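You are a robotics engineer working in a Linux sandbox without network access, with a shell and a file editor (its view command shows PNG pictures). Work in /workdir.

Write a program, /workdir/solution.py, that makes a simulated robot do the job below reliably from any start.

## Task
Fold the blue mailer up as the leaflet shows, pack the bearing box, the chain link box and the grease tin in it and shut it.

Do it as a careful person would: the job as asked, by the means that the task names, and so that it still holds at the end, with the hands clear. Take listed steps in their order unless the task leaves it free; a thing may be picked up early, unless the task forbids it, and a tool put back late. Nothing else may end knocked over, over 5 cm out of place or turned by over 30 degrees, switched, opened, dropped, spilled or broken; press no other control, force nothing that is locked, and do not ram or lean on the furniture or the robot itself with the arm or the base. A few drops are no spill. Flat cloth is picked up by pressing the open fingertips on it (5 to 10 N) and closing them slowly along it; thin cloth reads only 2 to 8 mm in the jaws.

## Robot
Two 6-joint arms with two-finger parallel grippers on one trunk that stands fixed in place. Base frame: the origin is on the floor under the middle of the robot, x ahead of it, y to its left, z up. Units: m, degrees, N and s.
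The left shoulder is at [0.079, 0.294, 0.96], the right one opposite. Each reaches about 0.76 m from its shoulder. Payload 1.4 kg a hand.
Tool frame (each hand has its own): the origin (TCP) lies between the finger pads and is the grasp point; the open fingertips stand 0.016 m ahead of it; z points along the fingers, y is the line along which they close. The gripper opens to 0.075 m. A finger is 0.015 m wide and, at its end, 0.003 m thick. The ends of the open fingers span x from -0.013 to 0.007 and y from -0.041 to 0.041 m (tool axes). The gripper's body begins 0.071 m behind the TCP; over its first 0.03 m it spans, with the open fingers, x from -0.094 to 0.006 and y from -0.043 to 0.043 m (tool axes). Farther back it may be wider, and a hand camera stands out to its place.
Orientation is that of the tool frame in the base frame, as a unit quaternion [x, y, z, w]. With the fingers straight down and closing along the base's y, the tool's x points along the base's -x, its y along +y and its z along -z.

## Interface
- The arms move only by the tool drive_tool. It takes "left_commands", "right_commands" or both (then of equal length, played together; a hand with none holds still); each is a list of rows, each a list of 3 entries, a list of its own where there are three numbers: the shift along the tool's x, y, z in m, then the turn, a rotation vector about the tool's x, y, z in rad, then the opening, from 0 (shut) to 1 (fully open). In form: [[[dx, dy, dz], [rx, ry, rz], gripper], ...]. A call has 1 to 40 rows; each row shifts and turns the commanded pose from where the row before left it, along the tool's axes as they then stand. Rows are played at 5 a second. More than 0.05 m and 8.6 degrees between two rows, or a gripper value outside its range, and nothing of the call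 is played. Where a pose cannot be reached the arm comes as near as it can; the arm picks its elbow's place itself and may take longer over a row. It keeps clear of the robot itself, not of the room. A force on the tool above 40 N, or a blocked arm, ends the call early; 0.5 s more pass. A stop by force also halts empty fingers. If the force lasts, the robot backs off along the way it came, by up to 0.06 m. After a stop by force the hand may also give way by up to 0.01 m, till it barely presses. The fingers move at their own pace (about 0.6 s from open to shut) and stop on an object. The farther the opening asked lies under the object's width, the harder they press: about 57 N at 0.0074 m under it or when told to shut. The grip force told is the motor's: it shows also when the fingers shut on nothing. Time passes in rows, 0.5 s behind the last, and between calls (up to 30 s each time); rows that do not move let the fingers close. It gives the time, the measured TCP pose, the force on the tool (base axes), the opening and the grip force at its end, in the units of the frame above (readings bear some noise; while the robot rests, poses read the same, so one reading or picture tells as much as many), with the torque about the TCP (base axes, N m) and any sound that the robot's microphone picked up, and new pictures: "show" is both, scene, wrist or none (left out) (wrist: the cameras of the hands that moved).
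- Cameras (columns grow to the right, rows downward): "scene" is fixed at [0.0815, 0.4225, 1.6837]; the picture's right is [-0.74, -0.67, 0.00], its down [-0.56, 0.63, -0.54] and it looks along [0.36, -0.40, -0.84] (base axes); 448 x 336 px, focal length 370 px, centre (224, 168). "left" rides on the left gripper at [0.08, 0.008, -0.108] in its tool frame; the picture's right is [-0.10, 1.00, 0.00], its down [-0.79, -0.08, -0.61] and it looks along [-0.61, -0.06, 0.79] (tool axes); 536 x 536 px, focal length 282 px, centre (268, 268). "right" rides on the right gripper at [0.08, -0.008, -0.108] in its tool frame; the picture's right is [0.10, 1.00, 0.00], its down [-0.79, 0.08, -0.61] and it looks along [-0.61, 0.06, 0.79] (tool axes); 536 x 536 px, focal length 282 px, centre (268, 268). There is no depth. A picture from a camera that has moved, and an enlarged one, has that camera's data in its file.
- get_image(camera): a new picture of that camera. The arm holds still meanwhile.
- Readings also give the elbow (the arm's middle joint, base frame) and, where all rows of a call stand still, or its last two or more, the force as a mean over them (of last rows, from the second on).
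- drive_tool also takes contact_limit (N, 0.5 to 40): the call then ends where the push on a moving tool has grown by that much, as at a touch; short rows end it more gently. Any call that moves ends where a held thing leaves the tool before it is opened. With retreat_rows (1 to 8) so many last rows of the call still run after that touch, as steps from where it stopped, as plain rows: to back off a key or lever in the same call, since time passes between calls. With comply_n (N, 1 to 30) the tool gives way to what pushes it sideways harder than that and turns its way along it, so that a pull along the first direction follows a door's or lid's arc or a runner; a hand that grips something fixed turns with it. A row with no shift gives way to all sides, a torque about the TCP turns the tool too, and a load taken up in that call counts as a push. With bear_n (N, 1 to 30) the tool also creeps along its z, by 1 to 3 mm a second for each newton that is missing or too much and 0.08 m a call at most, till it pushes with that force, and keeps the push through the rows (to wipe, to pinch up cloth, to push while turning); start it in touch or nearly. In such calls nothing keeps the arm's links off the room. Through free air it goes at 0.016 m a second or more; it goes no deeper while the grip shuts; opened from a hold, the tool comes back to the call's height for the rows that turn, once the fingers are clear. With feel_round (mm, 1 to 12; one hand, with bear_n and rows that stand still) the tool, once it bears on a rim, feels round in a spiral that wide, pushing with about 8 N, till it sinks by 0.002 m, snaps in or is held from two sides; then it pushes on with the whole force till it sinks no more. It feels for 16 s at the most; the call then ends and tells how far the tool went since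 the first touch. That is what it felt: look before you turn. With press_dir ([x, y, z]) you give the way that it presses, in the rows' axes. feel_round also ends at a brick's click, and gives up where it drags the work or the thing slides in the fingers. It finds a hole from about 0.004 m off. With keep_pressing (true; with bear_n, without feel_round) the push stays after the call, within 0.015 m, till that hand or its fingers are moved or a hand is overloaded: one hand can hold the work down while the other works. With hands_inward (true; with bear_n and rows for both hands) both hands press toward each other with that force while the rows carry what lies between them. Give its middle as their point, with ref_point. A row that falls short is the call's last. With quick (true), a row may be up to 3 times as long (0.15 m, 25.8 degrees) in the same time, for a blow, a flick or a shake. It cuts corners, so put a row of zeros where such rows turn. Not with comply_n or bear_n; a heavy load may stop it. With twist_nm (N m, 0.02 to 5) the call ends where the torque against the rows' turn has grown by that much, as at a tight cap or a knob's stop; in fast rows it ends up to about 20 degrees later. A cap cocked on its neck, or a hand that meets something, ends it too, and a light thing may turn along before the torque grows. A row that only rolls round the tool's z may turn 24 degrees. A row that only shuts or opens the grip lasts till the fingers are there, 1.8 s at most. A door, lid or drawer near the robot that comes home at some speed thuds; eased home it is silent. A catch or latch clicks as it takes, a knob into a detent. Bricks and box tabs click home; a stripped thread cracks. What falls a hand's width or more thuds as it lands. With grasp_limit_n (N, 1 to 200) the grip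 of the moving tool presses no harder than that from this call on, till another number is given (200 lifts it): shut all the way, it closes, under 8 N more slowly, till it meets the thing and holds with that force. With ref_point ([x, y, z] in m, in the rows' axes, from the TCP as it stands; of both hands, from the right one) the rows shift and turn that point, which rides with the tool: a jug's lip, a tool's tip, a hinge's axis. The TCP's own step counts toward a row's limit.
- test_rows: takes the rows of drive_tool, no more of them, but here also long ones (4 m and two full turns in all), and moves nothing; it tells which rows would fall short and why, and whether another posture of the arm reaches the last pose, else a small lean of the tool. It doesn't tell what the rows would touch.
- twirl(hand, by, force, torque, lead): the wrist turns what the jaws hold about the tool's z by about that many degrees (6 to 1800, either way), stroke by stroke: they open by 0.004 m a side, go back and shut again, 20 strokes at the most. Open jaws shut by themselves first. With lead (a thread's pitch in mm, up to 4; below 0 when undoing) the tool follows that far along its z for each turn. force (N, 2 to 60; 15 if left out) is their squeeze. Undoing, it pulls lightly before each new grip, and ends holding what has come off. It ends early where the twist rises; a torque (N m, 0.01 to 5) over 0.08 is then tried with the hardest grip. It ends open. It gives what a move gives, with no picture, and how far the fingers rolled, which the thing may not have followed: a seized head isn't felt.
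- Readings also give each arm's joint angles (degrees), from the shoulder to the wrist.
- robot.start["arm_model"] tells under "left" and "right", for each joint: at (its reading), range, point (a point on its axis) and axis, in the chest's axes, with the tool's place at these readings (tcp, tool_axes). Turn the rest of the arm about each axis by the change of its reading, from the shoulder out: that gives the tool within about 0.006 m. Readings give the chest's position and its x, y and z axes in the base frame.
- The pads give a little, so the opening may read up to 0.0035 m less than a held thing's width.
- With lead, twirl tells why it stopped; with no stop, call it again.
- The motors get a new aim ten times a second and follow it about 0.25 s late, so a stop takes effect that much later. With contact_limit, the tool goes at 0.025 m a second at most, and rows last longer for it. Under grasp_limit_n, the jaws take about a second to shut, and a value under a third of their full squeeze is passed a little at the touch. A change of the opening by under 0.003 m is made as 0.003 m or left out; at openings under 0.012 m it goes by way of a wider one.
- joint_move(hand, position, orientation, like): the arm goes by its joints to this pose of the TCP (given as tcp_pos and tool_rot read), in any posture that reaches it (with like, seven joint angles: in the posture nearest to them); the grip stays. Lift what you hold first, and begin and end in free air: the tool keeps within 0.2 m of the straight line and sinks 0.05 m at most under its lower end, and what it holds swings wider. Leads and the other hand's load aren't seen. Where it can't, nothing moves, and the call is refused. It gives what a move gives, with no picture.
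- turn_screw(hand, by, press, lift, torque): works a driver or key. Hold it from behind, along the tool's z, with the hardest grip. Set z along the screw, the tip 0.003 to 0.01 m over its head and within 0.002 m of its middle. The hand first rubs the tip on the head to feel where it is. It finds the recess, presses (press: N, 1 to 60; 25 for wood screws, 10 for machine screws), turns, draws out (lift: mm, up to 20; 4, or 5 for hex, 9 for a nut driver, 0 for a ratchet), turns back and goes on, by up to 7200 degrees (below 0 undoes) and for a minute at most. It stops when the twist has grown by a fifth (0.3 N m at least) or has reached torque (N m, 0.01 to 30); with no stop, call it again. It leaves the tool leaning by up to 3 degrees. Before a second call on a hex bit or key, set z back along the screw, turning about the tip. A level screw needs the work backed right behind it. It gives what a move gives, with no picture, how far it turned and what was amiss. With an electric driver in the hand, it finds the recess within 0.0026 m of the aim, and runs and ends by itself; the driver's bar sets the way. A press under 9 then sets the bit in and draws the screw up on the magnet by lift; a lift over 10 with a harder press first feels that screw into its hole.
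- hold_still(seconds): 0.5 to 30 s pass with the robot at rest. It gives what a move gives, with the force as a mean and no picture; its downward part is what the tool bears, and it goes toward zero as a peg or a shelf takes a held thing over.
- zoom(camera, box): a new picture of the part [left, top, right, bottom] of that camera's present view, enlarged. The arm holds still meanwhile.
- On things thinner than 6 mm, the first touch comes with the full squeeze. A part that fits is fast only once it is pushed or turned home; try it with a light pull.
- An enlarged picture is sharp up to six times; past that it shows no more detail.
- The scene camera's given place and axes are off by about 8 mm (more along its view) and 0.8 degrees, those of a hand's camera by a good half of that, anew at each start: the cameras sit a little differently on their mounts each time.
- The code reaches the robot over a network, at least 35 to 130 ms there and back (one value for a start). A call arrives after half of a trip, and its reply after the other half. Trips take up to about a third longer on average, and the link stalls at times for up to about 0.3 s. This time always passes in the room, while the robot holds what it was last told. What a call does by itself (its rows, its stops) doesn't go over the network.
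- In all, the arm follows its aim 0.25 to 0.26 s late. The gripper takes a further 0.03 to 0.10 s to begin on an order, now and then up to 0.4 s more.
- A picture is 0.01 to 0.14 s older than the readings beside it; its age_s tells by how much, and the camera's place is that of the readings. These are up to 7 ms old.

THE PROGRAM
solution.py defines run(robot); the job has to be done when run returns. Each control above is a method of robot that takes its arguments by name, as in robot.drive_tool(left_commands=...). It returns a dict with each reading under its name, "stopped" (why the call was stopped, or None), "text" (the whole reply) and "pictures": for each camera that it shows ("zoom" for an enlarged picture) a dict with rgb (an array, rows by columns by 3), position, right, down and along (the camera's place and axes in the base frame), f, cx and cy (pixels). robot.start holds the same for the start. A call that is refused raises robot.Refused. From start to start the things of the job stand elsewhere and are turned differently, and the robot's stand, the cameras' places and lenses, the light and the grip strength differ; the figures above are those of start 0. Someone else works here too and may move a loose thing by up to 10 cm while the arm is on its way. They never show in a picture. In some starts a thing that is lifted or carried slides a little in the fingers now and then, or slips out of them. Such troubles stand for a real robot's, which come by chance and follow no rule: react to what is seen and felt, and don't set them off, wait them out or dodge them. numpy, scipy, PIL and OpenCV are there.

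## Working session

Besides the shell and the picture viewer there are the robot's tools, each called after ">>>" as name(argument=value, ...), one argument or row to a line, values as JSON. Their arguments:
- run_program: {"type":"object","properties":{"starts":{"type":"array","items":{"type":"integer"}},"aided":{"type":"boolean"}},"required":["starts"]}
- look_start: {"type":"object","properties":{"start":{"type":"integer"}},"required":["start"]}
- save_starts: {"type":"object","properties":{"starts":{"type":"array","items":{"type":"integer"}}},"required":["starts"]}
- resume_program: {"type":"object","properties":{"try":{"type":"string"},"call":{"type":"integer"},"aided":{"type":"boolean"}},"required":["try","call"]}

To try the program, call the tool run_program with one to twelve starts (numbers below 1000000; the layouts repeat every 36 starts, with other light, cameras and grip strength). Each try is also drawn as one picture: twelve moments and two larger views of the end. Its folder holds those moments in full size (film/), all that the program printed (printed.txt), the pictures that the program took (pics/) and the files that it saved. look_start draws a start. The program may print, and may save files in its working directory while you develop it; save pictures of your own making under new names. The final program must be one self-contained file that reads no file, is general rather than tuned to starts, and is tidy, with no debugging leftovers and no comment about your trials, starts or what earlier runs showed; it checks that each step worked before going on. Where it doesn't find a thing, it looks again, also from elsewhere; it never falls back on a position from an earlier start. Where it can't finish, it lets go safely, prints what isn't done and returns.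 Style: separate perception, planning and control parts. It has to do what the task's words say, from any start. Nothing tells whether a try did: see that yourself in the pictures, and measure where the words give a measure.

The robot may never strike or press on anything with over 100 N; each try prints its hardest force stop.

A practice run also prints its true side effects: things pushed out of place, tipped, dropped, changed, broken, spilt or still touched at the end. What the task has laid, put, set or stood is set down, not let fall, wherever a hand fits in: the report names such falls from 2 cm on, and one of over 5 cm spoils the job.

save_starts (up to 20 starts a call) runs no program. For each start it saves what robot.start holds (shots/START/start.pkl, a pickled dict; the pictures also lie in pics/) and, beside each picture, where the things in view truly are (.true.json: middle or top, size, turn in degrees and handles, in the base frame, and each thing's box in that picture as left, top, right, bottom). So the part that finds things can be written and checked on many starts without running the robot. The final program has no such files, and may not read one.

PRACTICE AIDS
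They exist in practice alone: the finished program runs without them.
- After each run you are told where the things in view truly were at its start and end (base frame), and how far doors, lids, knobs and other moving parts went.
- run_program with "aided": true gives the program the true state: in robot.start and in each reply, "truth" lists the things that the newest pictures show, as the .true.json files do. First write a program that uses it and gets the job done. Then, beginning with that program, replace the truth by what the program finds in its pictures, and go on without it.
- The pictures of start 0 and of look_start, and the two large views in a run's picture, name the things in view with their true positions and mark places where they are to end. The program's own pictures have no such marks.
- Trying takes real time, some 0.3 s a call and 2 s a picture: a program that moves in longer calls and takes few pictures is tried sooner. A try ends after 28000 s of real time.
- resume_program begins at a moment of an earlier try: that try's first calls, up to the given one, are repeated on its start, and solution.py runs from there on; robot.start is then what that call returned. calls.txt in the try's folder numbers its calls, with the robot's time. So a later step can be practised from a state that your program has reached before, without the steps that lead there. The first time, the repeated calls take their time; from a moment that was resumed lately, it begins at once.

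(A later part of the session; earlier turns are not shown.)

```bash
cd /workdir; python3 - <<'E'
import json
for s in range(36):
    for c in ['scene','left','right']:
        for t in json.load(open(f'shots/{s}/pics/000_{c}.true.json'))['things']:
            if t['name'] in ('mailer leaflet','spares tray') or 'lid' in t['name']:
                print(s,c,t)
E
cat > solution.py <<'E'
import numpy as np
from PIL import Image
def run(robot):
    print(robot.start.get('truth'))
    for i,b in enumerate([[250,10,448,208],[240,90,448,298],[300,20,400,120],[350,70,448,168],[270,90,370,190],[320,130,420,230],[240,130,340,230],[280,180,380,280],[350,170,448,268]]):
        r=robot.zoom(camera='scene',box=b)
        print(r['pictures']['zoom']['rgb'].shape)
E
```

```text
1 scene {'name': 'spares tray', 'centre': [0.401, -0.254, 0.745], 'size': [0.13, 0.25, 0.01], 'yaw': -21.0, 'tilt': 0, 'foot_top_z': [0.74, 0.75], 'box': [231, 189, 281, 252]}
1 left {'name': 'spares tray', 'centre': [0.401, -0.254, 0.745], 'size': [0.13, 0.25, 0.01], 'yaw': -21.0, 'tilt': 0, 'foot_top_z': [0.74, 0.75], 'box': [0, 190, 132, 293]}
1 right {'name': 'spares tray', 'centre': [0.401, -0.254, 0.745], 'size': [0.13, 0.25, 0.01], 'yaw': -21.0, 'tilt': 0, 'foot_top_z': [0.74, 0.75], 'box': [161, 114, 350, 259]}
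4 scene {'name': 'spares tray', 'centre': [0.343, -0.338, 0.745], 'size': [0.13, 0.25, 0.01], 'yaw': 145.0, 'tilt': 0, 'foot_top_z': [0.74, 0.75], 'box': [201, 187, 275, 294]}
4 left {'name': 'spares tray', 'centre': [0.343, -0.338, 0.745], 'size': [0.13, 0.25, 0.01], 'yaw': 145.0, 'tilt': 0, 'foot_top_z': [0.74, 0.75], 'box': [0, 208, 94, 305]}
4 right {'name': 'spares tray', 'centre': [0.343, -0.338, 0.745], 'size': [0.13, 0.25, 0.01], 'yaw': 145.0, 'tilt': 0, 'foot_top_z': [0.74, 0.75], 'box': [105, 67, 318, 264]}
5 scene {'name': 'spares tray', 'centre': [0.393, -0.256, 0.745], 'size': [0.13, 0.25, 0.01], 'yaw': -87.0, 'tilt': 0, 'foot_top_z': [0.74, 0.75], 'box': [156, 166, 292, 268]}
5 left {'name': 'spares tray', 'centre': [0.393, -0.256, 0.745], 'size': [0.13, 0.25, 0.01], 'yaw': -87.0, 'tilt': 0, 'foot_top_z': [0.74, 0.75], 'box': [0, 161, 133, 325]}
5 right {'name': 'spares tray', 'centre': [0.393, -0.256, 0.745], 'size': [0.13, 0.25, 0.01], 'yaw': -87.0, 'tilt': 0, 'foot_top_z': [0.74, 0.75], 'box': [185, 100, 305, 285]}
8 scene {'name': 'spares tray', 'centre': [0.425, -0.142, 0.745], 'size': [0.13, 0.25, 0.01], 'yaw': -175.0, 'tilt': 0, 'foot_top_z': [0.74, 0.75], 'box': [222, 192, 343, 319]}
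8 scene {'name': 'mailer leaflet', 'centre': [0.639, -0.155, 0.873], 'size': [0.42, 0.193, 0.265], 'yaw': -91.0, 'tilt': 0, 'foot_top_z': [0.74, 1.005], 'box': [280, 49, 448, 323]}
8 left {'name': 'spares tray', 'centre': [0.425, -0.142, 0.745], 'size': [0.13, 0.25, 0.01], 'yaw': -175.0, 'tilt': 0, 'foot_top_z': [0.74, 0.75], 'box': [0, 182, 176, 278]}
8 left {'name': 'mailer leaflet', 'centre': [0.639, -0.155, 0.873], 'size': [0.42, 0.193, 0.265], 'yaw': -91.0, 'tilt': 0, 'foot_top_z': [0.74, 1.005], 'box': [0, 288, 241, 502]}
8 right {'name': 'spares tray', 'centre': [0.425, -0.142, 0.745], 'size': [0.13, 0.25, 0.01], 'yaw': -175.0, 'tilt': 0, 'foot_top_z': [0.74, 0.75], 'box': [105, 177, 318, 267]}
8 right {'name': 'mailer leaflet', 'centre': [0.639, -0.155, 0.873], 'size': [0.42, 0.193, 0.265], 'yaw': -91.0, 'tilt': 0, 'foot_top_z': [0.74, 1.005], 'box': [0, 280, 331, 536]}
9 scene {'name': 'spares tray', 'centre': [0.408, -0.298, 0.745], 'size': [0.13, 0.25, 0.01], 'yaw': -32.0, 'tilt': 0, 'foot_top_z': [0.74, 0.75], 'box': [271, 105, 308, 142]}
9 left {'name': 'spares tray', 'centre': [0.408, -0.298, 0.745], 'size': [0.13, 0.25, 0.01], 'yaw': -32.0, 'tilt': 0, 'foot_top_z': [0.74, 0.75], 'box': [0, 229, 136, 323]}
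9 right {'name': 'spares tray', 'centre': [0.408, -0.298, 0.745], 'size': [0.13, 0.25, 0.01], 'yaw': -32.0, 'tilt': 0, 'foot_top_z': [0.74, 0.75], 'box': [64, 121, 260, 278]}
10 scene {'name': 'spares tray', 'centre': [0.433, -0.152, 0.745], 'size': [0.13, 0.25, 0.01], 'yaw': 156.0, 'tilt': 0, 'foot_top_z': [0.74, 0.75], 'box': [230, 193, 315, 305]}
10 left {'name': 'spares tray', 'centre': [0.433, -0.152, 0.745], 'size': [0.13, 0.25, 0.01], 'yaw': 156.0, 'tilt': 0, 'foot_top_z': [0.74, 0.75], 'box': [0, 192, 111, 296]}
10 right {'name': 'spares tray', 'centre': [0.433, -0.152, 0.745], 'size': [0.13, 0.25, 0.01], 'yaw': 156.0, 'tilt': 0, 'foot_top_z': [0.74, 0.75], 'box': [114, 133, 321, 285]}
11 scene {'name': 'spares tray', 'centre': [0.398, -0.12, 0.745], 'size': [0.13, 0.25, 0.01], 'yaw': -93.0, 'tilt': 0, 'foot_top_z': [0.74, 0.75], 'box': [172, 219, 311, 270]}
11 left {'name': 'spares tray', 'centre': [0.398, -0.12, 0.745], 'size': [0.13, 0.25, 0.01], 'yaw': -93.0, 'tilt': 0, 'foot_top_z': [0.74, 0.75], 'box': [0, 148, 140, 304]}
11 right {'name': 'spares tray', 'centre': [0.398, -0.12, 0.745], 'size': [0.13, 0.25, 0.01], 'yaw': -93.0, 'tilt': 0, 'foot_top_z': [0.74, 0.75], 'box': [198, 132, 307, 303]}
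12 scene {'name': 'spares tray', 'centre': [0.43, -0.151, 0.745], 'size': [0.13, 0.25, 0.01], 'yaw': -175.0, 'tilt': 0, 'foot_top_z': [0.74, 0.75], 'box': [207, 214, 277, 239]}
12 scene {'name': 'blue mailer right lid wing', 'centre': [0.541, 0.109, 0.741], 'handles': [[0.544, 0.084, 0.741]], 'moves': 'turns', 'axis': [-0.94, 0.34, 0.0], 'pivot': [0.547, 0.131, 0.741], 'now': 0.0, 'shut_open': [90.0, 0.0], 'box': [222, 205, 247, 209]}
12 left {'name': 'spares tray', 'centre': [0.43, -0.151, 0.745], 'size': [0.13, 0.25, 0.01], 'yaw': -175.0, 'tilt': 0, 'foot_top_z': [0.74, 0.75], 'box': [0, 218, 164, 307]}
12 left {'name': 'blue mailer right lid wing', 'centre': [0.541, 0.109, 0.741], 'handles': [[0.544, 0.084, 0.741]], 'moves': 'turns', 'axis': [-0.94, 0.34, 0.0], 'pivot': [0.547, 0.131, 0.741], 'now': 0.0, 'shut_open': [90.0, 0.0], 'box': [227, 280, 264, 321]}
12 right {'name': 'spares tray', 'centre': [0.43, -0.151, 0.745], 'size': [0.13, 0.25, 0.01], 'yaw': -175.0, 'tilt': 0, 'foot_top_z': [0.74, 0.75], 'box': [374, 234, 536, 313]}
12 right {'name': 'blue mailer right lid wing', 'centre': [0.541, 0.109, 0.741], 'handles': [[0.544, 0.084, 0.741]], 'moves': 'turns', 'axis': [-0.94, 0.34, 0.0], 'pivot': [0.547, 0.131, 0.741], 'now': 0.0, 'shut_open': [90.0, 0.0]}
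13 scene {'name': 'blue mailer right lid wing', 'centre': [0.583, 0.121, 0.741], 'handles': [[0.586, 0.096, 0.741]], 'moves': 'turns', 'axis': [-0.94, 0.35, 0.0], 'pivot': [0.59, 0.144, 0.741], 'now': 0.0, 'shut_open': [90.0, 0.0], 'box': [227, 165, 241, 168]}
13 left {'name': 'blue mailer right lid wing', 'centre': [0.583, 0.121, 0.741], 'handles': [[0.586, 0.096, 0.741]], 'moves': 'turns', 'axis': [-0.94, 0.35, 0.0], 'pivot': [0.59, 0.144, 0.741], 'now': 0.0, 'shut_open': [90.0, 0.0], 'box': [211, 267, 250, 308]}
13 right {'name': 'blue mailer right lid wing', 'centre': [0.583, 0.121, 0.741], 'handles': [[0.586, 0.096, 0.741]], 'moves': 'turns', 'axis': [-0.94, 0.35, 0.0], 'pivot': [0.59, 0.144, 0.741], 'now': 0.0, 'shut_open': [90.0, 0.0]}
14 scene {'name': 'spares tray', 'centre': [0.474, -0.315, 0.745], 'size': [0.13, 0.25, 0.01], 'yaw': 179.0, 'tilt': 0, 'foot_top_z': [0.74, 0.75], 'box': [231, 222, 375, 297]}
14 left {'name': 'spares tray', 'centre': [0.474, -0.315, 0.745], 'size': [0.13, 0.25, 0.01], 'yaw': 179.0, 'tilt': 0, 'foot_top_z': [0.74, 0.75], 'box': [0, 270, 133, 337]}
14 right {'name': 'spares tray', 'centre': [0.474, -0.315, 0.745], 'size': [0.13, 0.25, 0.01], 'yaw': 179.0, 'tilt': 0, 'foot_top_z': [0.74, 0.75], 'box': [119, 176, 295, 265]}
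17 scene {'name': 'spares tray', 'centre': [0.422, -0.155, 0.745], 'size': [0.13, 0.25, 0.01], 'yaw': 117.0, 'tilt': 0, 'foot_top_z': [0.74, 0.75], 'box': [152, 222, 289, 328]}
17 left {'name': 'spares tray', 'centre': [0.422, -0.155, 0.745], 'size': [0.13, 0.25, 0.01], 'yaw': 117.0, 'tilt': 0, 'foot_top_z': [0.74, 0.75], 'box': [0, 166, 144, 325]}
17 right {'name': 'spares tray', 'centre': [0.422, -0.155, 0.745], 'size': [0.13, 0.25, 0.01], 'yaw': 117.0, 'tilt': 0, 'foot_top_z': [0.74, 0.75], 'box': [167, 77, 333, 299]}
18 scene {'name': 'spares tray', 'centre': [0.384, -0.227, 0.745], 'size': [0.13, 0.25, 0.01], 'yaw': -10.0, 'tilt': 0, 'foot_top_z': [0.74, 0.75], 'box': [220, 192, 275, 231]}
18 scene {'name': 'blue mailer right lid wing', 'centre': [0.509, 0.04, 0.741], 'handles': [[0.506, 0.015, 0.741]], 'moves': 'turns', 'axis': [-0.83, 0.55, 0.0], 'pivot': [0.521, 0.06, 0.741], 'now': 0.0, 'shut_open': [90.0, 0.0], 'box': [218, 173, 231, 180]}
18 scene {'name': 'blue mailer lid', 'centre': [0.567, 0.128, 0.741], 'moves': 'turns', 'axis': [-0.55, -0.83, 0.0], 'pivot': [0.521, 0.158, 0.741], 'now': -0.0, 'shut_open': [90.0, 0.0], 'box': [218, 162, 226, 174]}
18 left {'name': 'spares tray', 'centre': [0.384, -0.227, 0.745], 'size': [0.13, 0.25, 0.01], 'yaw': -10.0, 'tilt': 0, 'foot_top_z': [0.74, 0.75], 'box': [0, 160, 107, 265]}
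18 left {'name': 'blue mailer right lid wing', 'centre': [0.509, 0.04, 0.741], 'handles': [[0.506, 0.015, 0.741]], 'moves': 'turns', 'axis': [-0.83, 0.55, 0.0], 'pivot': [0.521, 0.06, 0.741], 'now': 0.0, 'shut_open': [90.0, 0.0], 'box': [193, 261, 251, 308]}
18 left {'name': 'blue mailer lid', 'centre': [0.567, 0.128, 0.741], 'moves': 'turns', 'axis': [-0.55, -0.83, 0.0], 'pivot': [0.521, 0.158, 0.741], 'now': -0.0, 'shut_open': [90.0, 0.0], 'box': [217, 264, 339, 345]}
18 right {'name': 'spares tray', 'centre': [0.384, -0.227, 0.745], 'size': [0.13, 0.25, 0.01], 'yaw': -10.0, 'tilt': 0, 'foot_top_z': [0.74, 0.75], 'box': [50, 105, 289, 257]}
18 right {'name': 'blue mailer right lid wing', 'centre': [0.509, 0.04, 0.741], 'handles': [[0.506, 0.015, 0.741]], 'moves': 'turns', 'axis': [-0.83, 0.55, 0.0], 'pivot': [0.521, 0.06, 0.741], 'now': 0.0, 'shut_open': [90.0, 0.0], 'box': [327, 264, 388, 291]}
18 right {'name': 'blue mailer lid', 'centre': [0.567, 0.128, 0.741], 'moves': 'turns', 'axis': [-0.55, -0.83, 0.0], 'pivot': [0.521, 0.158, 0.741], 'now': -0.0, 'shut_open': [90.0, 0.0], 'box': [375, 268, 441, 322]}
21 scene {'name': 'spares tray', 'centre': [0.35, -0.192, 0.745], 'size': [0.13, 0.25, 0.01], 'yaw': 19.0, 'tilt': 0, 'foot_top_z': [0.74, 0.75], 'box': [237, 185, 325, 235]}
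21 scene {'name': 'blue mailer right lid wing', 'centre': [0.392, 0.094, 0.741], 'handles': [[0.389, 0.069, 0.741]], 'moves': 'turns', 'axis': [-0.84, 0.54, 0.0], 'pivot': [0.403, 0.115, 0.741], 'now': 0.0, 'shut_open': [90.0, 0.0], 'box': [189, 140, 219, 162]}
21 scene {'name': 'blue mailer lid', 'centre': [0.449, 0.183, 0.741], 'moves': 'turns', 'axis': [-0.54, -0.84, 0.0], 'pivot': [0.403, 0.212, 0.741], 'now': -0.0, 'shut_open': [90.0, 0.0], 'box': [170, 99, 219, 154]}
21 left {'name': 'spares tray', 'centre': [0.35, -0.192, 0.745], 'size': [0.13, 0.25, 0.01], 'yaw': 19.0, 'tilt': 0, 'foot_top_z': [0.74, 0.75], 'box': [0, 135, 105, 269]}
21 left {'name': 'blue mailer right lid wing', 'centre': [0.392, 0.094, 0.741], 'handles': [[0.389, 0.069, 0.741]], 'moves': 'turns', 'axis': [-0.84, 0.54, 0.0], 'pivot': [0.403, 0.115, 0.741], 'now': 0.0, 'shut_open': [90.0, 0.0], 'box': [182, 196, 234, 249]}
21 left {'name': 'blue mailer lid', 'centre': [0.449, 0.183, 0.741], 'moves': 'turns', 'axis': [-0.54, -0.84, 0.0], 'pivot': [0.403, 0.212, 0.741], 'now': -0.0, 'shut_open': [90.0, 0.0], 'box': [208, 197, 327, 286]}
21 right {'name': 'spares tray', 'centre': [0.35, -0.192, 0.745], 'size': [0.13, 0.25, 0.01], 'yaw': 19.0, 'tilt': 0, 'foot_top_z': [0.74, 0.75], 'box': [78, 124, 282, 238]}
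21 right {'name': 'blue mailer right lid wing', 'centre': [0.392, 0.094, 0.741], 'handles': [[0.389, 0.069, 0.741]], 'moves': 'turns', 'axis': [-0.84, 0.54, 0.0], 'pivot': [0.403, 0.115, 0.741], 'now': 0.0, 'shut_open': [90.0, 0.0], 'box': [349, 234, 411, 270]}
21 right {'name': 'blue mailer lid', 'centre': [0.449, 0.183, 0.741], 'moves': 'turns', 'axis': [-0.54, -0.84, 0.0], 'pivot': [0.403, 0.212, 0.741], 'now': -0.0, 'shut_open': [90.0, 0.0], 'box': [367, 240, 462, 320]}
22 scene {'name': 'spares tray', 'centre': [0.377, -0.224, 0.745], 'size': [0.13, 0.25, 0.01], 'yaw': 180.0, 'tilt': 0, 'foot_top_z': [0.74, 0.75], 'box': [197, 197, 280, 253]}
22 left {'name': 'spares tray', 'centre': [0.377, -0.224, 0.745], 'size': [0.13, 0.25, 0.01], 'yaw': 180.0, 'tilt': 0, 'foot_top_z': [0.74, 0.75], 'box': [0, 150, 153, 267]}
22 right {'name': 'spares tray', 'centre': [0.377, -0.224, 0.745], 'size': [0.13, 0.25, 0.01], 'yaw': 180.0, 'tilt': 0, 'foot_top_z': [0.74, 0.75], 'box': [149, 144, 337, 256]}
23 scene {'name': 'spares tray', 'centre': [0.436, -0.168, 0.745], 'size': [0.13, 0.25, 0.01], 'yaw': 147.0, 'tilt': 0, 'foot_top_z': [0.74, 0.75], 'box': [202, 218, 276, 267]}
23 scene {'name': 'mailer leaflet', 'centre': [0.672, -0.147, 0.873], 'size': [0.42, 0.193, 0.265], 'yaw': -90.0, 'tilt': 0, 'foot_top_z': [0.74, 1.005], 'box': [255, 110, 419, 267]}
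23 left {'name': 'spares tray', 'centre': [0.436, -0.168, 0.745], 'size': [0.13, 0.25, 0.01], 'yaw': 147.0, 'tilt': 0, 'foot_top_z': [0.74, 0.75], 'box': [0, 217, 127, 317]}
23 left {'name': 'mailer leaflet', 'centre': [0.672, -0.147, 0.873], 'size': [0.42, 0.193, 0.265], 'yaw': -90.0, 'tilt': 0, 'foot_top_z': [0.74, 1.005], 'box': [0, 313, 222, 536]}
23 right {'name': 'spares tray', 'centre': [0.436, -0.168, 0.745], 'size': [0.13, 0.25, 0.01], 'yaw': 147.0, 'tilt': 0, 'foot_top_z': [0.74, 0.75], 'box': [100, 139, 306, 303]}
23 right {'name': 'mailer leaflet', 'centre': [0.672, -0.147, 0.873], 'size': [0.42, 0.193, 0.265], 'yaw': -90.0, 'tilt': 0, 'foot_top_z': [0.74, 1.005], 'box': [28, 301, 362, 536]}
24 scene {'name': 'spares tray', 'centre': [0.393, -0.146, 0.745], 'size': [0.13, 0.25, 0.01], 'yaw': -16.0, 'tilt': 0, 'foot_top_z': [0.74, 0.75], 'box': [204, 198, 296, 296]}
24 scene {'name': 'blue mailer right lid wing', 'centre': [0.475, 0.023, 0.741], 'handles': [[0.473, -0.002, 0.741]], 'moves': 'turns', 'axis': [-0.86, 0.51, 0.0], 'pivot': [0.485, 0.044, 0.741], 'now': 0.0, 'shut_open': [90.0, 0.0], 'box': [218, 180, 259, 195]}
24 left {'name': 'spares tray', 'centre': [0.393, -0.146, 0.745], 'size': [0.13, 0.25, 0.01], 'yaw': -16.0, 'tilt': 0, 'foot_top_z': [0.74, 0.75], 'box': [0, 177, 157, 277]}
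24 left {'name': 'blue mailer right lid wing', 'centre': [0.475, 0.023, 0.741], 'handles': [[0.473, -0.002, 0.741]], 'moves': 'turns', 'axis': [-0.86, 0.51, 0.0], 'pivot': [0.485, 0.044, 0.741], 'now': 0.0, 'shut_open': [90.0, 0.0], 'box': [176, 242, 220, 281]}
24 right {'name': 'spares tray', 'centre': [0.393, -0.146, 0.745], 'size': [0.13, 0.25, 0.01], 'yaw': -16.0, 'tilt': 0, 'foot_top_z': [0.74, 0.75], 'box': [136, 109, 357, 278]}
24 right {'name': 'blue mailer right lid wing', 'centre': [0.475, 0.023, 0.741], 'handles': [[0.473, -0.002, 0.741]], 'moves': 'turns', 'axis': [-0.86, 0.51, 0.0], 'pivot': [0.485, 0.044, 0.741], 'now': 0.0, 'shut_open': [90.0, 0.0], 'box': [325, 256, 394, 283]}
26 scene {'name': 'spares tray', 'centre': [0.45, -0.2, 0.745], 'size': [0.13, 0.25, 0.01], 'yaw': -164.0, 'tilt': 0, 'foot_top_z': [0.74, 0.75], 'box': [191, 203, 300, 264]}
26 scene {'name': 'blue mailer right lid wing', 'centre': [0.542, 0.068, 0.741], 'handles': [[0.548, 0.044, 0.741]], 'moves': 'turns', 'axis': [-0.97, 0.22, 0.0], 'pivot': [0.545, 0.092, 0.741], 'now': 0.0, 'shut_open': [90.0, 0.0], 'box': [209, 178, 242, 188]}
26 left {'name': 'spares tray', 'centre': [0.45, -0.2, 0.745], 'size': [0.13, 0.25, 0.01], 'yaw': -164.0, 'tilt': 0, 'foot_top_z': [0.74, 0.75], 'box': [0, 188, 139, 296]}
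26 left {'name': 'blue mailer right lid wing', 'centre': [0.542, 0.068, 0.741], 'handles': [[0.548, 0.044, 0.741]], 'moves': 'turns', 'axis': [-0.97, 0.22, 0.0], 'pivot': [0.545, 0.092, 0.741], 'now': 0.0, 'shut_open': [90.0, 0.0], 'box': [210, 268, 247, 311]}
26 right {'name': 'spares tray', 'centre': [0.45, -0.2, 0.745], 'size': [0.13, 0.25, 0.01], 'yaw': -164.0, 'tilt': 0, 'foot_top_z': [0.74, 0.75], 'box': [74, 187, 288, 288]}
26 right {'name': 'blue mailer right lid wing', 'centre': [0.542, 0.068, 0.741], 'handles': [[0.548, 0.044, 0.741]], 'moves': 'turns', 'axis': [-0.97, 0.22, 0.0], 'pivot': [0.545, 0.092, 0.741], 'now': 0.0, 'shut_open': [90.0, 0.0], 'box': [333, 302, 350, 331]}
27 scene {'name': 'spares tray', 'centre': [0.442, -0.231, 0.745], 'size': [0.13, 0.25, 0.01], 'yaw': -168.0, 'tilt': 0, 'foot_top_z': [0.74, 0.75], 'box': [183, 225, 343, 313]}
27 left {'name': 'spares tray', 'centre': [0.442, -0.231, 0.745], 'size': [0.13, 0.25, 0.01], 'yaw': -168.0, 'tilt': 0, 'foot_top_z': [0.74, 0.75], 'box': [0, 192, 138, 303]}
27 right {'name': 'spares tray', 'centre': [0.442, -0.231, 0.745], 'size': [0.13, 0.25, 0.01], 'yaw': -168.0, 'tilt': 0, 'foot_top_z': [0.74, 0.75], 'box': [88, 185, 280, 276]}
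29 scene {'name': 'spares tray', 'centre': [0.431, -0.171, 0.745], 'size': [0.13, 0.25, 0.01], 'yaw': 88.0, 'tilt': 0, 'foot_top_z': [0.74, 0.75], 'box': [166, 187, 269, 251]}
29 left {'name': 'spares tray', 'centre': [0.431, -0.171, 0.745], 'size': [0.13, 0.25, 0.01], 'yaw': 88.0, 'tilt': 0, 'foot_top_z': [0.74, 0.75], 'box': [0, 130, 103, 296]}
29 right {'name': 'spares tray', 'centre': [0.431, -0.171, 0.745], 'size': [0.13, 0.25, 0.01], 'yaw': 88.0, 'tilt': 0, 'foot_top_z': [0.74, 0.75], 'box': [170, 117, 280, 284]}
30 scene {'name': 'spares tray', 'centre': [0.338, -0.137, 0.745], 'size': [0.13, 0.25, 0.01], 'yaw': 92.0, 'tilt': 0, 'foot_top_z': [0.74, 0.75], 'box': [227, 202, 258, 234]}
30 scene {'name': 'mailer leaflet', 'centre': [0.591, -0.22, 0.873], 'size': [0.42, 0.193, 0.265], 'yaw': -90.0, 'tilt': 0, 'foot_top_z': [0.74, 1.005], 'box': [233, 138, 328, 231]}
30 scene {'name': 'blue mailer right lid wing', 'centre': [0.572, 0.058, 0.741], 'handles': [[0.581, 0.035, 0.741]], 'moves': 'turns', 'axis': [-1.0, 0.06, 0.0], 'pivot': [0.571, 0.082, 0.741], 'now': 0.0, 'shut_open': [90.0, 0.0], 'box': [226, 179, 238, 188]}
30 left {'name': 'spares tray', 'centre': [0.338, -0.137, 0.745], 'size': [0.13, 0.25, 0.01], 'yaw': 92.0, 'tilt': 0, 'foot_top_z': [0.74, 0.75], 'box': [32, 125, 183, 286]}
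30 left {'name': 'mailer leaflet', 'centre': [0.591, -0.22, 0.873], 'size': [0.42, 0.193, 0.265], 'yaw': -90.0, 'tilt': 0, 'foot_top_z': [0.74, 1.005], 'box': [5, 290, 240, 496]}
30 left {'name': 'blue mailer right lid wing', 'centre': [0.572, 0.058, 0.741], 'handles': [[0.581, 0.035, 0.741]], 'moves': 'turns', 'axis': [-1.0, 0.06, 0.0], 'pivot': [0.571, 0.082, 0.741], 'now': 0.0, 'shut_open': [90.0, 0.0], 'box': [249, 297, 277, 333]}
30 right {'name': 'spares tray', 'centre': [0.338, -0.137, 0.745], 'size': [0.13, 0.25, 0.01], 'yaw': 92.0, 'tilt': 0, 'foot_top_z': [0.74, 0.75], 'box': [171, 24, 313, 263]}
30 right {'name': 'mailer leaflet', 'centre': [0.591, -0.22, 0.873], 'size': [0.42, 0.193, 0.265], 'yaw': -90.0, 'tilt': 0, 'foot_top_z': [0.74, 1.005], 'box': [0, 260, 328, 536]}
30 right {'name': 'blue mailer right lid wing', 'centre': [0.572, 0.058, 0.741], 'handles': [[0.581, 0.035, 0.741]], 'moves': 'turns', 'axis': [-1.0, 0.06, 0.0], 'pivot': [0.571, 0.082, 0.741], 'now': 0.0, 'shut_open': [90.0, 0.0]}
31 scene {'name': 'spares tray', 'centre': [0.394, -0.187, 0.745], 'size': [0.13, 0.25, 0.01], 'yaw': -2.0, 'tilt': 0, 'foot_top_z': [0.74, 0.75], 'box': [222, 191, 329, 307]}
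31 scene {'name': 'mailer leaflet', 'centre': [0.617, -0.223, 0.873], 'size': [0.42, 0.193, 0.265], 'yaw': -92.0, 'tilt': 0, 'foot_top_z': [0.74, 1.005], 'box': [260, 55, 448, 295]}
31 left {'name': 'spares tray', 'centre': [0.394, -0.187, 0.745], 'size': [0.13, 0.25, 0.01], 'yaw': -2.0, 'tilt': 0, 'foot_top_z': [0.74, 0.75], 'box': [0, 188, 137, 275]}
31 left {'name': 'mailer leaflet', 'centre': [0.617, -0.223, 0.873], 'size': [0.42, 0.193, 0.265], 'yaw': -92.0, 'tilt': 0, 'foot_top_z': [0.74, 1.005], 'box': [0, 299, 204, 527]}
31 right {'name': 'spares tray', 'centre': [0.394, -0.187, 0.745], 'size': [0.13, 0.25, 0.01], 'yaw': -2.0, 'tilt': 0, 'foot_top_z': [0.74, 0.75], 'box': [89, 147, 305, 270]}
31 right {'name': 'mailer leaflet', 'centre': [0.617, -0.223, 0.873], 'size': [0.42, 0.193, 0.265], 'yaw': -92.0, 'tilt': 0, 'foot_top_z': [0.74, 1.005], 'box': [0, 273, 312, 536]}
33 scene {'name': 'spares tray', 'centre': [0.389, -0.27, 0.745], 'size': [0.13, 0.25, 0.01], 'yaw': -108.0, 'tilt': 0, 'foot_top_z': [0.74, 0.75], 'box': [182, 223, 319, 273]}
33 left {'name': 'spares tray', 'centre': [0.389, -0.27, 0.745], 'size': [0.13, 0.25, 0.01], 'yaw': -108.0, 'tilt': 0, 'foot_top_z': [0.74, 0.75], 'box': [0, 162, 86, 328]}
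33 right {'name': 'spares tray', 'centre': [0.389, -0.27, 0.745], 'size': [0.13, 0.25, 0.01], 'yaw': -108.0, 'tilt': 0, 'foot_top_z': [0.74, 0.75], 'box': [158, 70, 319, 288]}
34 scene {'name': 'spares tray', 'centre': [0.439, -0.287, 0.745], 'size': [0.13, 0.25, 0.01], 'yaw': 76.0, 'tilt': 0, 'foot_top_z': [0.74, 0.75], 'box': [168, 229, 324, 299]}
34 scene {'name': 'blue mailer right lid wing', 'centre': [0.553, 0.038, 0.741], 'handles': [[0.56, 0.014, 0.741]], 'moves': 'turns', 'axis': [-0.98, 0.19, 0.0], 'pivot': [0.555, 0.061, 0.741], 'now': 0.0, 'shut_open': [90.0, 0.0], 'box': [175, 182, 215, 194]}
34 left {'name': 'spares tray', 'centre': [0.439, -0.287, 0.745], 'size': [0.13, 0.25, 0.01], 'yaw': 76.0, 'tilt': 0, 'foot_top_z': [0.74, 0.75], 'box': [0, 169, 70, 316]}
34 left {'name': 'blue mailer right lid wing', 'centre': [0.553, 0.038, 0.741], 'handles': [[0.56, 0.014, 0.741]], 'moves': 'turns', 'axis': [-0.98, 0.19, 0.0], 'pivot': [0.555, 0.061, 0.741], 'now': 0.0, 'shut_open': [90.0, 0.0], 'box': [221, 276, 258, 320]}
34 right {'name': 'spares tray', 'centre': [0.439, -0.287, 0.745], 'size': [0.13, 0.25, 0.01], 'yaw': 76.0, 'tilt': 0, 'foot_top_z': [0.74, 0.75], 'box': [134, 97, 268, 301]}
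34 right {'name': 'blue mailer right lid wing', 'centre': [0.553, 0.038, 0.741], 'handles': [[0.56, 0.014, 0.741]], 'moves': 'turns', 'axis': [-0.98, 0.19, 0.0], 'pivot': [0.555, 0.061, 0.741], 'now': 0.0, 'shut_open': [90.0, 0.0], 'box': [392, 264, 442, 304]}
35 scene {'name': 'spares tray', 'centre': [0.488, -0.269, 0.745], 'size': [0.13, 0.25, 0.01], 'yaw': 90.0, 'tilt': 0, 'foot_top_z': [0.74, 0.75], 'box': [200, 189, 280, 234]}
35 left {'name': 'spares tray', 'centre': [0.488, -0.269, 0.745], 'size': [0.13, 0.25, 0.01], 'yaw': 90.0, 'tilt': 0, 'foot_top_z': [0.74, 0.75], 'box': [38, 211, 153, 321]}
35 right {'name': 'spares tray', 'centre': [0.488, -0.269, 0.745], 'size': [0.13, 0.25, 0.01], 'yaw': 90.0, 'tilt': 0, 'foot_top_z': [0.74, 0.75], 'box': [166, 201, 256, 323]}
```

>>> run_program(
  starts=[4],
  aided=true,
)

```text
start 4: the program ran to its end; ended at 1 s after 9 calls; force stops 0; side effects: none; picture: runs/003_start4/film.png
truly, at the start (base frame, m): blue mailer middle [0.403, 0.069, 0.741], turned -65.0 degrees; bearing box middle [0.301, -0.398, 0.752], turned 149.0 degrees; blue mailer inside top [0.406, 0.07, 0.743], turned -65.0 degrees; chain link box middle [0.343, -0.338, 0.752], turned 142.0 degrees; grease tin middle [0.385, -0.279, 0.753], turned 145.0 degrees; blue mailer front wall middle [0.323, 0.031, 0.741], turned to 0.0 degrees (shut 90.0, open 0.0); blue mailer left front ear middle [0.275, 0.135, 0.741], turned to -0.0 degrees (shut 90.0, open 0.0); spares tray middle [0.343, -0.338, 0.745], turned 145.0 degrees; blue mailer left outer wall middle [0.349, 0.182, 0.741], turned to -0.0 degrees (shut 90.0, open 0.0); blue mailer right front ear middle [0.374, -0.072, 0.741], turned to -0.0 degrees (shut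 90.0, open 0.0); blue mailer left wall top middle [0.334, 0.213, 0.741], turned to 0.0 degrees (shut 90.0, open 0.0); blue mailer left inner wall middle [0.32, 0.244, 0.741], turned to 0.0 degrees (shut 90.0, open 0.0); blue mailer right outer wall middle [0.456, -0.044, 0.741], turned to -0.0 degrees (shut 90.0, open 0.0); blue mailer back wall middle [0.482, 0.106, 0.741], turned to -0.0 degrees (shut 90.0, open 0.0); blue mailer left back ear middle [0.432, 0.21, 0.741], turned to 0.0 degrees (shut 90.0, open 0.0); blue mailer right wall top middle [0.471, -0.076, 0.741], turned to 0.0 degrees (shut 90.0, open 0.0)
truly, at the end (base frame, m): blue mailer middle [0.403, 0.069, 0.741], turned -65.0 degrees; bearing box middle [0.301, -0.398, 0.752], turned 149.0 degrees; blue mailer inside top [0.406, 0.07, 0.743], turned -65.0 degrees; chain link box middle [0.343, -0.338, 0.752], turned 142.0 degrees; grease tin middle [0.385, -0.279, 0.753], turned 145.0 degrees; blue mailer front wall middle [0.323, 0.031, 0.741], turned to 0.0 degrees (shut 90.0, open 0.0); blue mailer left front ear middle [0.275, 0.135, 0.741], turned to -0.0 degrees (shut 90.0, open 0.0); spares tray middle [0.343, -0.338, 0.745], turned 145.0 degrees; blue mailer left outer wall middle [0.349, 0.182, 0.741], turned to -0.0 degrees (shut 90.0, open 0.0); blue mailer right front ear middle [0.374, -0.072, 0.741], turned to -0.0 degrees (shut 90.0, open 0.0); blue mailer left wall top middle [0.334, 0.213, 0.741], turned to 0.0 degrees (shut 90.0, open 0.0); blue mailer left inner wall middle [0.32, 0.244, 0.741], turned to 0.0 degrees (shut 90.0, open 0.0); blue mailer right outer wall middle [0.456, -0.044, 0.741], turned to -0.0 degrees (shut 90.0, open 0.0); blue mailer back wall middle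 [0.482, 0.106, 0.741], turned to -0.0 degrees (shut 90.0, open 0.0); blue mailer left back ear middle [0.432, 0.21, 0.741], turned to 0.0 degrees (shut 90.0, open 0.0); blue mailer right wall top middle [0.471, -0.076, 0.741], turned to 0.0 degrees (shut 90.0, open 0.0)
truly, parts that move: blue mailer front wall turns from 90 (shut) to 0 (open) degrees: 0 at the start, 0 to 0 on the way, 0 at the end; blue mailer left front ear turns from 90 (shut) to 0 (open) degrees: -0 at the start, -0 to -0 on the way, -0 at the end; blue mailer left outer wall turns from 90 (shut) to 0 (open) degrees: -0 at the start, -0 to -0 on the way, -0 at the end; blue mailer right front ear turns from 90 (shut) to 0 (open) degrees: -0 at the start, -0 to -0 on the way, -0 at the end; blue mailer left wall top turns from 90 (shut) to 0 (open) degrees: 0 at the start, 0 to 0 on the way, 0 at the end; blue mailer left inner wall turns from 90 (shut) to 0 (open) degrees: 0 at the start, 0 to 0 on the way, 0 at the end; blue mailer right outer wall turns from 90 (shut) to 0 (open) degrees: -0 at the start, -0 to -0 on the way, -0 at the end; blue mailer back wall turns from 90 (shut) to 0 (open) degrees: -0 at the start, -0 to -0 on the way, -0 at the end
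036, 0.017], 'yaw': 142.0, 'tilt': 0, 'foot_top_z': [0.744, 0.761]}, {'name': 'grease tin', 'centre': [0.385, -0.279, 0.753], 'size': [0.046, 0.046, 0.018], 'yaw': 145.0, 'tilt': 0, 'foot_top_z': [0.744, 0.762]}, {'name': 'blue mailer front wall', 'centre': [0.323, 0.031, 0.741], 'moves': 'turns', 'axis': [-0.43, 0.9, 0.0], 'pivot': [0.352, 0.044, 0.741], 'now': 0.0, 'shut_open': [90.0, 0.0]}, {'name': 'blue mailer left front ear', 'centre': [0.275, 0.135, 0.741], 'handles': [[0.27, 0.155, 0.741]], 'moves': 'turns', 'axis': [0.9, 0.43, 0.0], 'pivot': [0.284, 0.112, 0.741], 'now': -0.0, 'shut_open': [90.0, 0.0]}, {'name': 'spares tray', 'centre': [0.343, -0.338, 0.745], 'size': [0.13, 0.25, 0.01], 'yaw': 145.0, 'tilt': 0, 'foot_top_z': [0.74, 0.75]}, {'name': 'blue mailer left outer wall', 'centre': [0.349, 0.182, 0.741], 'moves': 'turns', 'axis': [0.9, 0.43, 0.0], 'pivot': [0.363, 0.153, 0.741], 'now': -0.0, 'shut_open': [90.0, 0.0]}, {'name': 'blue mailer right front ear', 'centre': [0.374, -0.072, 0.741], 'handles': [[0.385, -0.088, 0.741]], 'moves': 'turns', 'axis': [-0.9, -0.43, 0.0], 'pivot': [0.361, -0.051, 0.741], 'now': -0.0, 'shut_open': [90.0, 0.0]}, {'name': 'blue mailer left wall top', 'centre': [0.334, 0.213, 0.741], 'moves': 'turns', 'axis': [0.9, 0.43, 0.0], 'pivot': [0.336, 0.21, 0.741], 'now': 0.0, 'shut_open': [90.0, 0.0]}, {'name': 'blue mailer left inner wall', 'centre': [0.32, 0.244, 0.741], 'handles': [[0.31, 0.265, 0.741]], 'moves': 'turns', 'axis': [0.9, 0.43, 0.0], 'pivot': [0.333, 0.216, 0.741], 'now': 0.0, 'shut_open': [90.0, 0.0]}, {'name': 'blue mailer right outer wall', 'centre': [0.456, -0.044, 0.741], 'moves': 'turns', 'axis': [-0.9, -0.43, 0.0], 'pivot': [0.443, -0.016, 0.741], 'now': -0.0, 'shut_open': [90.0, 0.0]}, {'name': 'blue mailer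 back wall', 'centre': [0.482, 0.106, 0.741], 'moves': 'turns', 'axis': [0.43, -0.9, 0.0], 'pivot': [0.454, 0.093, 0.741], 'now': -0.0, 'shut_open': [90.0, 0.0]}, {'name': 'blue mailer left back ear', 'centre': [0.432, 0.21, 0.741], 'handles': [[0.42, 0.226, 0.741]], 'moves': 'turns', 'axis': [0.9, 0.43, 0.0], 'pivot': [0.444, 0.188, 0.741], 'now': 0.0, 'shut_open': [90.0, 0.0]}, {'name': 'blue mailer right wall top', 'centre': [0.471, -0.076, 0.741], 'moves': 'turns', 'axis': [-0.9, -0.43, 0.0], 'pivot': [0.47, -0.073, 0.741], 'now': 0.0, 'shut_open': [90.0, 0.0]}]
(336, 448, 3)
(336, 448, 3)
(336, 448, 3)
(336, 448, 3)
(336, 448, 3)
(336, 448, 3)
(336, 448, 3)
(336, 448, 3)
(336, 448, 3)
```

```bash
cd /workdir; ls -R runs/003_start4; python3 -c "
from PIL import Image
import glob
fs=sorted(glob.glob('runs/003_start4/pics/*zoom*.png'))
W=Image.new('RGB',(448*3,336*3))
for i,f in enumerate(fs): W.paste(Image.open(f),((i%3)*448,(i//3)*336))
W.save('tmp/a.png')
"
```

```text
runs/003_start4:
calls.txt
film
film.png
pics
printed.txt
solution.py

runs/003_start4/film:
00_0s.png
01_0s.png
02_0s.png
03_0s.png
04_0s.png
05_0s.png
06_1s.png
07_1s.png
08_1s.png
09_1s.png
10_1s.png
11_1s.png

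runs/003_start4/pics:
000_left.json
000_left.png
000_right.json
000_right.png
000_scene.json
000_scene.png
001_zoom.json
001_zoom.png
002_zoom.json
002_zoom.png
003_zoom.json
003_zoom.png
004_zoom.json
004_zoom.png
005_zoom.json
005_zoom.png
006_zoom.json
006_zoom.png
007_zoom.json
007_zoom.png
008_zoom.json
008_zoom.png
009_zoom.json
009_zoom.png
```

View /workdir/tmp/a.png

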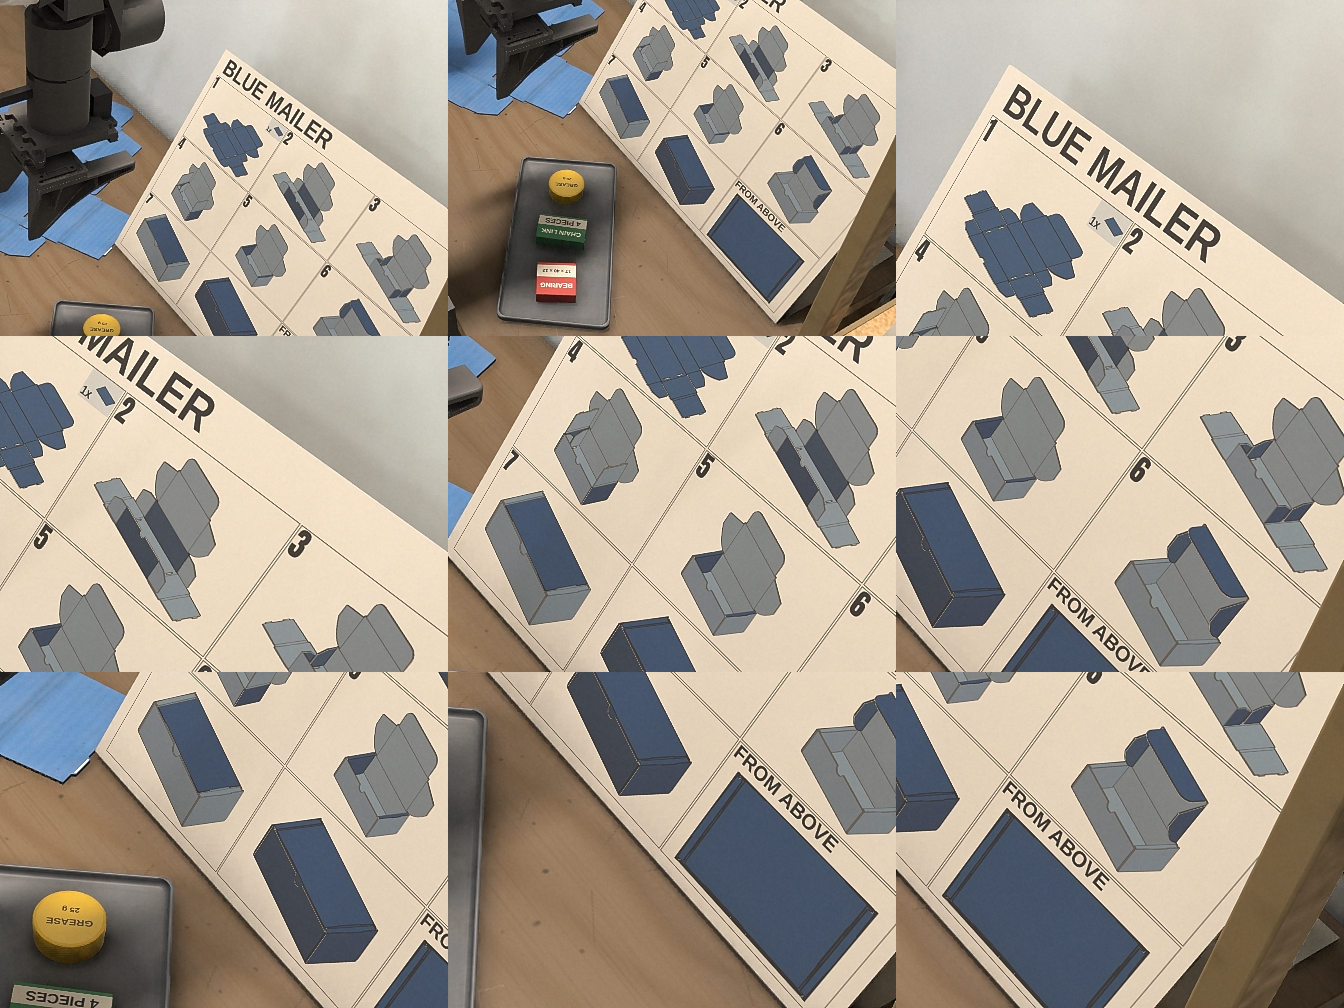

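```bash
mkdir -p /workdir/dev; cd /workdir; cat > dev/lib0.py <<'E'
import numpy as np, pickle, time
from scipy.spatial.transform import Rotation as Rot
np.set_printoptions(precision=4, suppress=True, linewidth=160)
def unit(v):
    v=np.asarray(v,float); return v/np.linalg.norm(v)
def frame(z,y):
    z=unit(z); y=np.asarray(y,float); y=unit(y-z*(y@z)); return np.column_stack([np.cross(y,z),y,z])
def rot(axis,deg): return Rot.from_rotvec(unit(axis)*np.radians(deg)).as_matrix()
DOWN=frame([0,0,-1],[0,1,0])
class Arms:
    def __init__(s,robot):
        s.r=robot; s.last=robot.start
        s.p={h:s.pos(h) for h in('left','right')}; s.R={h:s.ori(h) for h in('left','right')}
        s.g={h:min(1,s.last[h+'_finger_gap']/0.075) for h in('left','right')}
    def pos(s,h): return np.array(s.last[h+'_tcp_pos'])
    def ori(s,h): return Rot.from_quat(s.last[h+'_tool_rot']).as_matrix()
    def rows(s,h,way,step=0.04,turn=8):
        p,R,g=s.p[h],s.R[h],s.g[h]; out=[]
        for w in way:
            p1=p if w[0] is None else np.asarray(w[0],float); R1=R if w[1] is None else w[1]; g1=g if len(w)<3 or w[2] is None else w[2]
            rv=Rot.from_matrix(R.T@R1).as_rotvec()
            n=int(max(1,np.ceil(np.linalg.norm(p1-p)/step-1e-6),np.ceil(np.degrees(np.linalg.norm(rv))/turn-1e-6)))
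            d=(p1-p)/n
            for i in range(n):
                out.append([(R.T@d).tolist(),(rv/n).tolist(),float(g1)]); R=R@Rot.from_rotvec(rv/n).as_matrix()
            p,R,g=p1,R1,g1
        s.p[h],s.R[h],s.g[h]=p,R,g
        return out
    def go(s,h,way,step=0.04,turn=8,show='none',**k):
        rows=s.rows(h,way,step,turn)
        while rows:
            part,rows=rows[:40],rows[40:]
            s.last=s.r.drive_tool(**{h+'_commands':part},show=show if not rows else 'none',**k)
            if s.last['stopped']: print('STOP',s.last['stopped']); break
        return s.last
    def rep(s,h,tag=''):
        print(tag,h,'cmd',s.p[h],'err',np.round((s.pos(h)-s.p[h])*1000,1),'rot',np.round(np.degrees(Rot.from_matrix(s.ori(h)@s.R[h].T).as_rotvec()),1),'F',s.last[h+'_force'],'q',s.last[h+'_joint angles'],'t',s.last['time_s'])
E
cat > dev/e1.py <<'E'
def run(robot):
    A=Arms(robot)
    for i in range(2):
        A.go('left',[(None,None)]); A.rep('left','zero')
    print(A.last['text'])
    A.go('left',[([0.42,0.25,1.12],DOWN)],show='both'); A.rep('left')
    A.go('left',[([0.45,0.25,1.05],rot([0,1,0],20)@DOWN)],show='wrist'); A.rep('left')
    for b in [[0,0,536,536],[134,50,402,318],[60,50,260,250],[170,50,370,250],[280,50,480,250],[60,150,260,350],[170,150,370,350],[280,150,480,350]]:
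        robot.zoom(camera='left',box=b)
    A.go('left',[([0.45,0.25,0.9],DOWN)],show='wrist'); A.rep('left')
    A.go('left',[([0.45,0.25,0.8],DOWN,0)],show='both'); A.rep('left')
    A.go('left',[(None,None)]*3); A.rep('left')
    A.go('left',[([0.45,0.25,0.81],DOWN,0)]); A.rep('left')
    A.go('left',[([0.45,0.26,0.81],DOWN,0)]); A.rep('left')
    A.go('left',[([0.46,0.26,0.81],DOWN,0)]); A.rep('left')
    A.go('left',[([0.45,0.25,0.81],DOWN,0)]); A.rep('left')
    A.go('left',[([0.45,0.25,0.74],DOWN,0)],step=0.003,contact_limit=3,show='both'); A.rep('left')
    print(A.last['text'])
    A.go('left',[(None,None)]*3); A.rep('left')
    print(A.last.get('truth'))
E
cat dev/lib0.py dev/e1.py > solution.py
```

```text
(no output)
```

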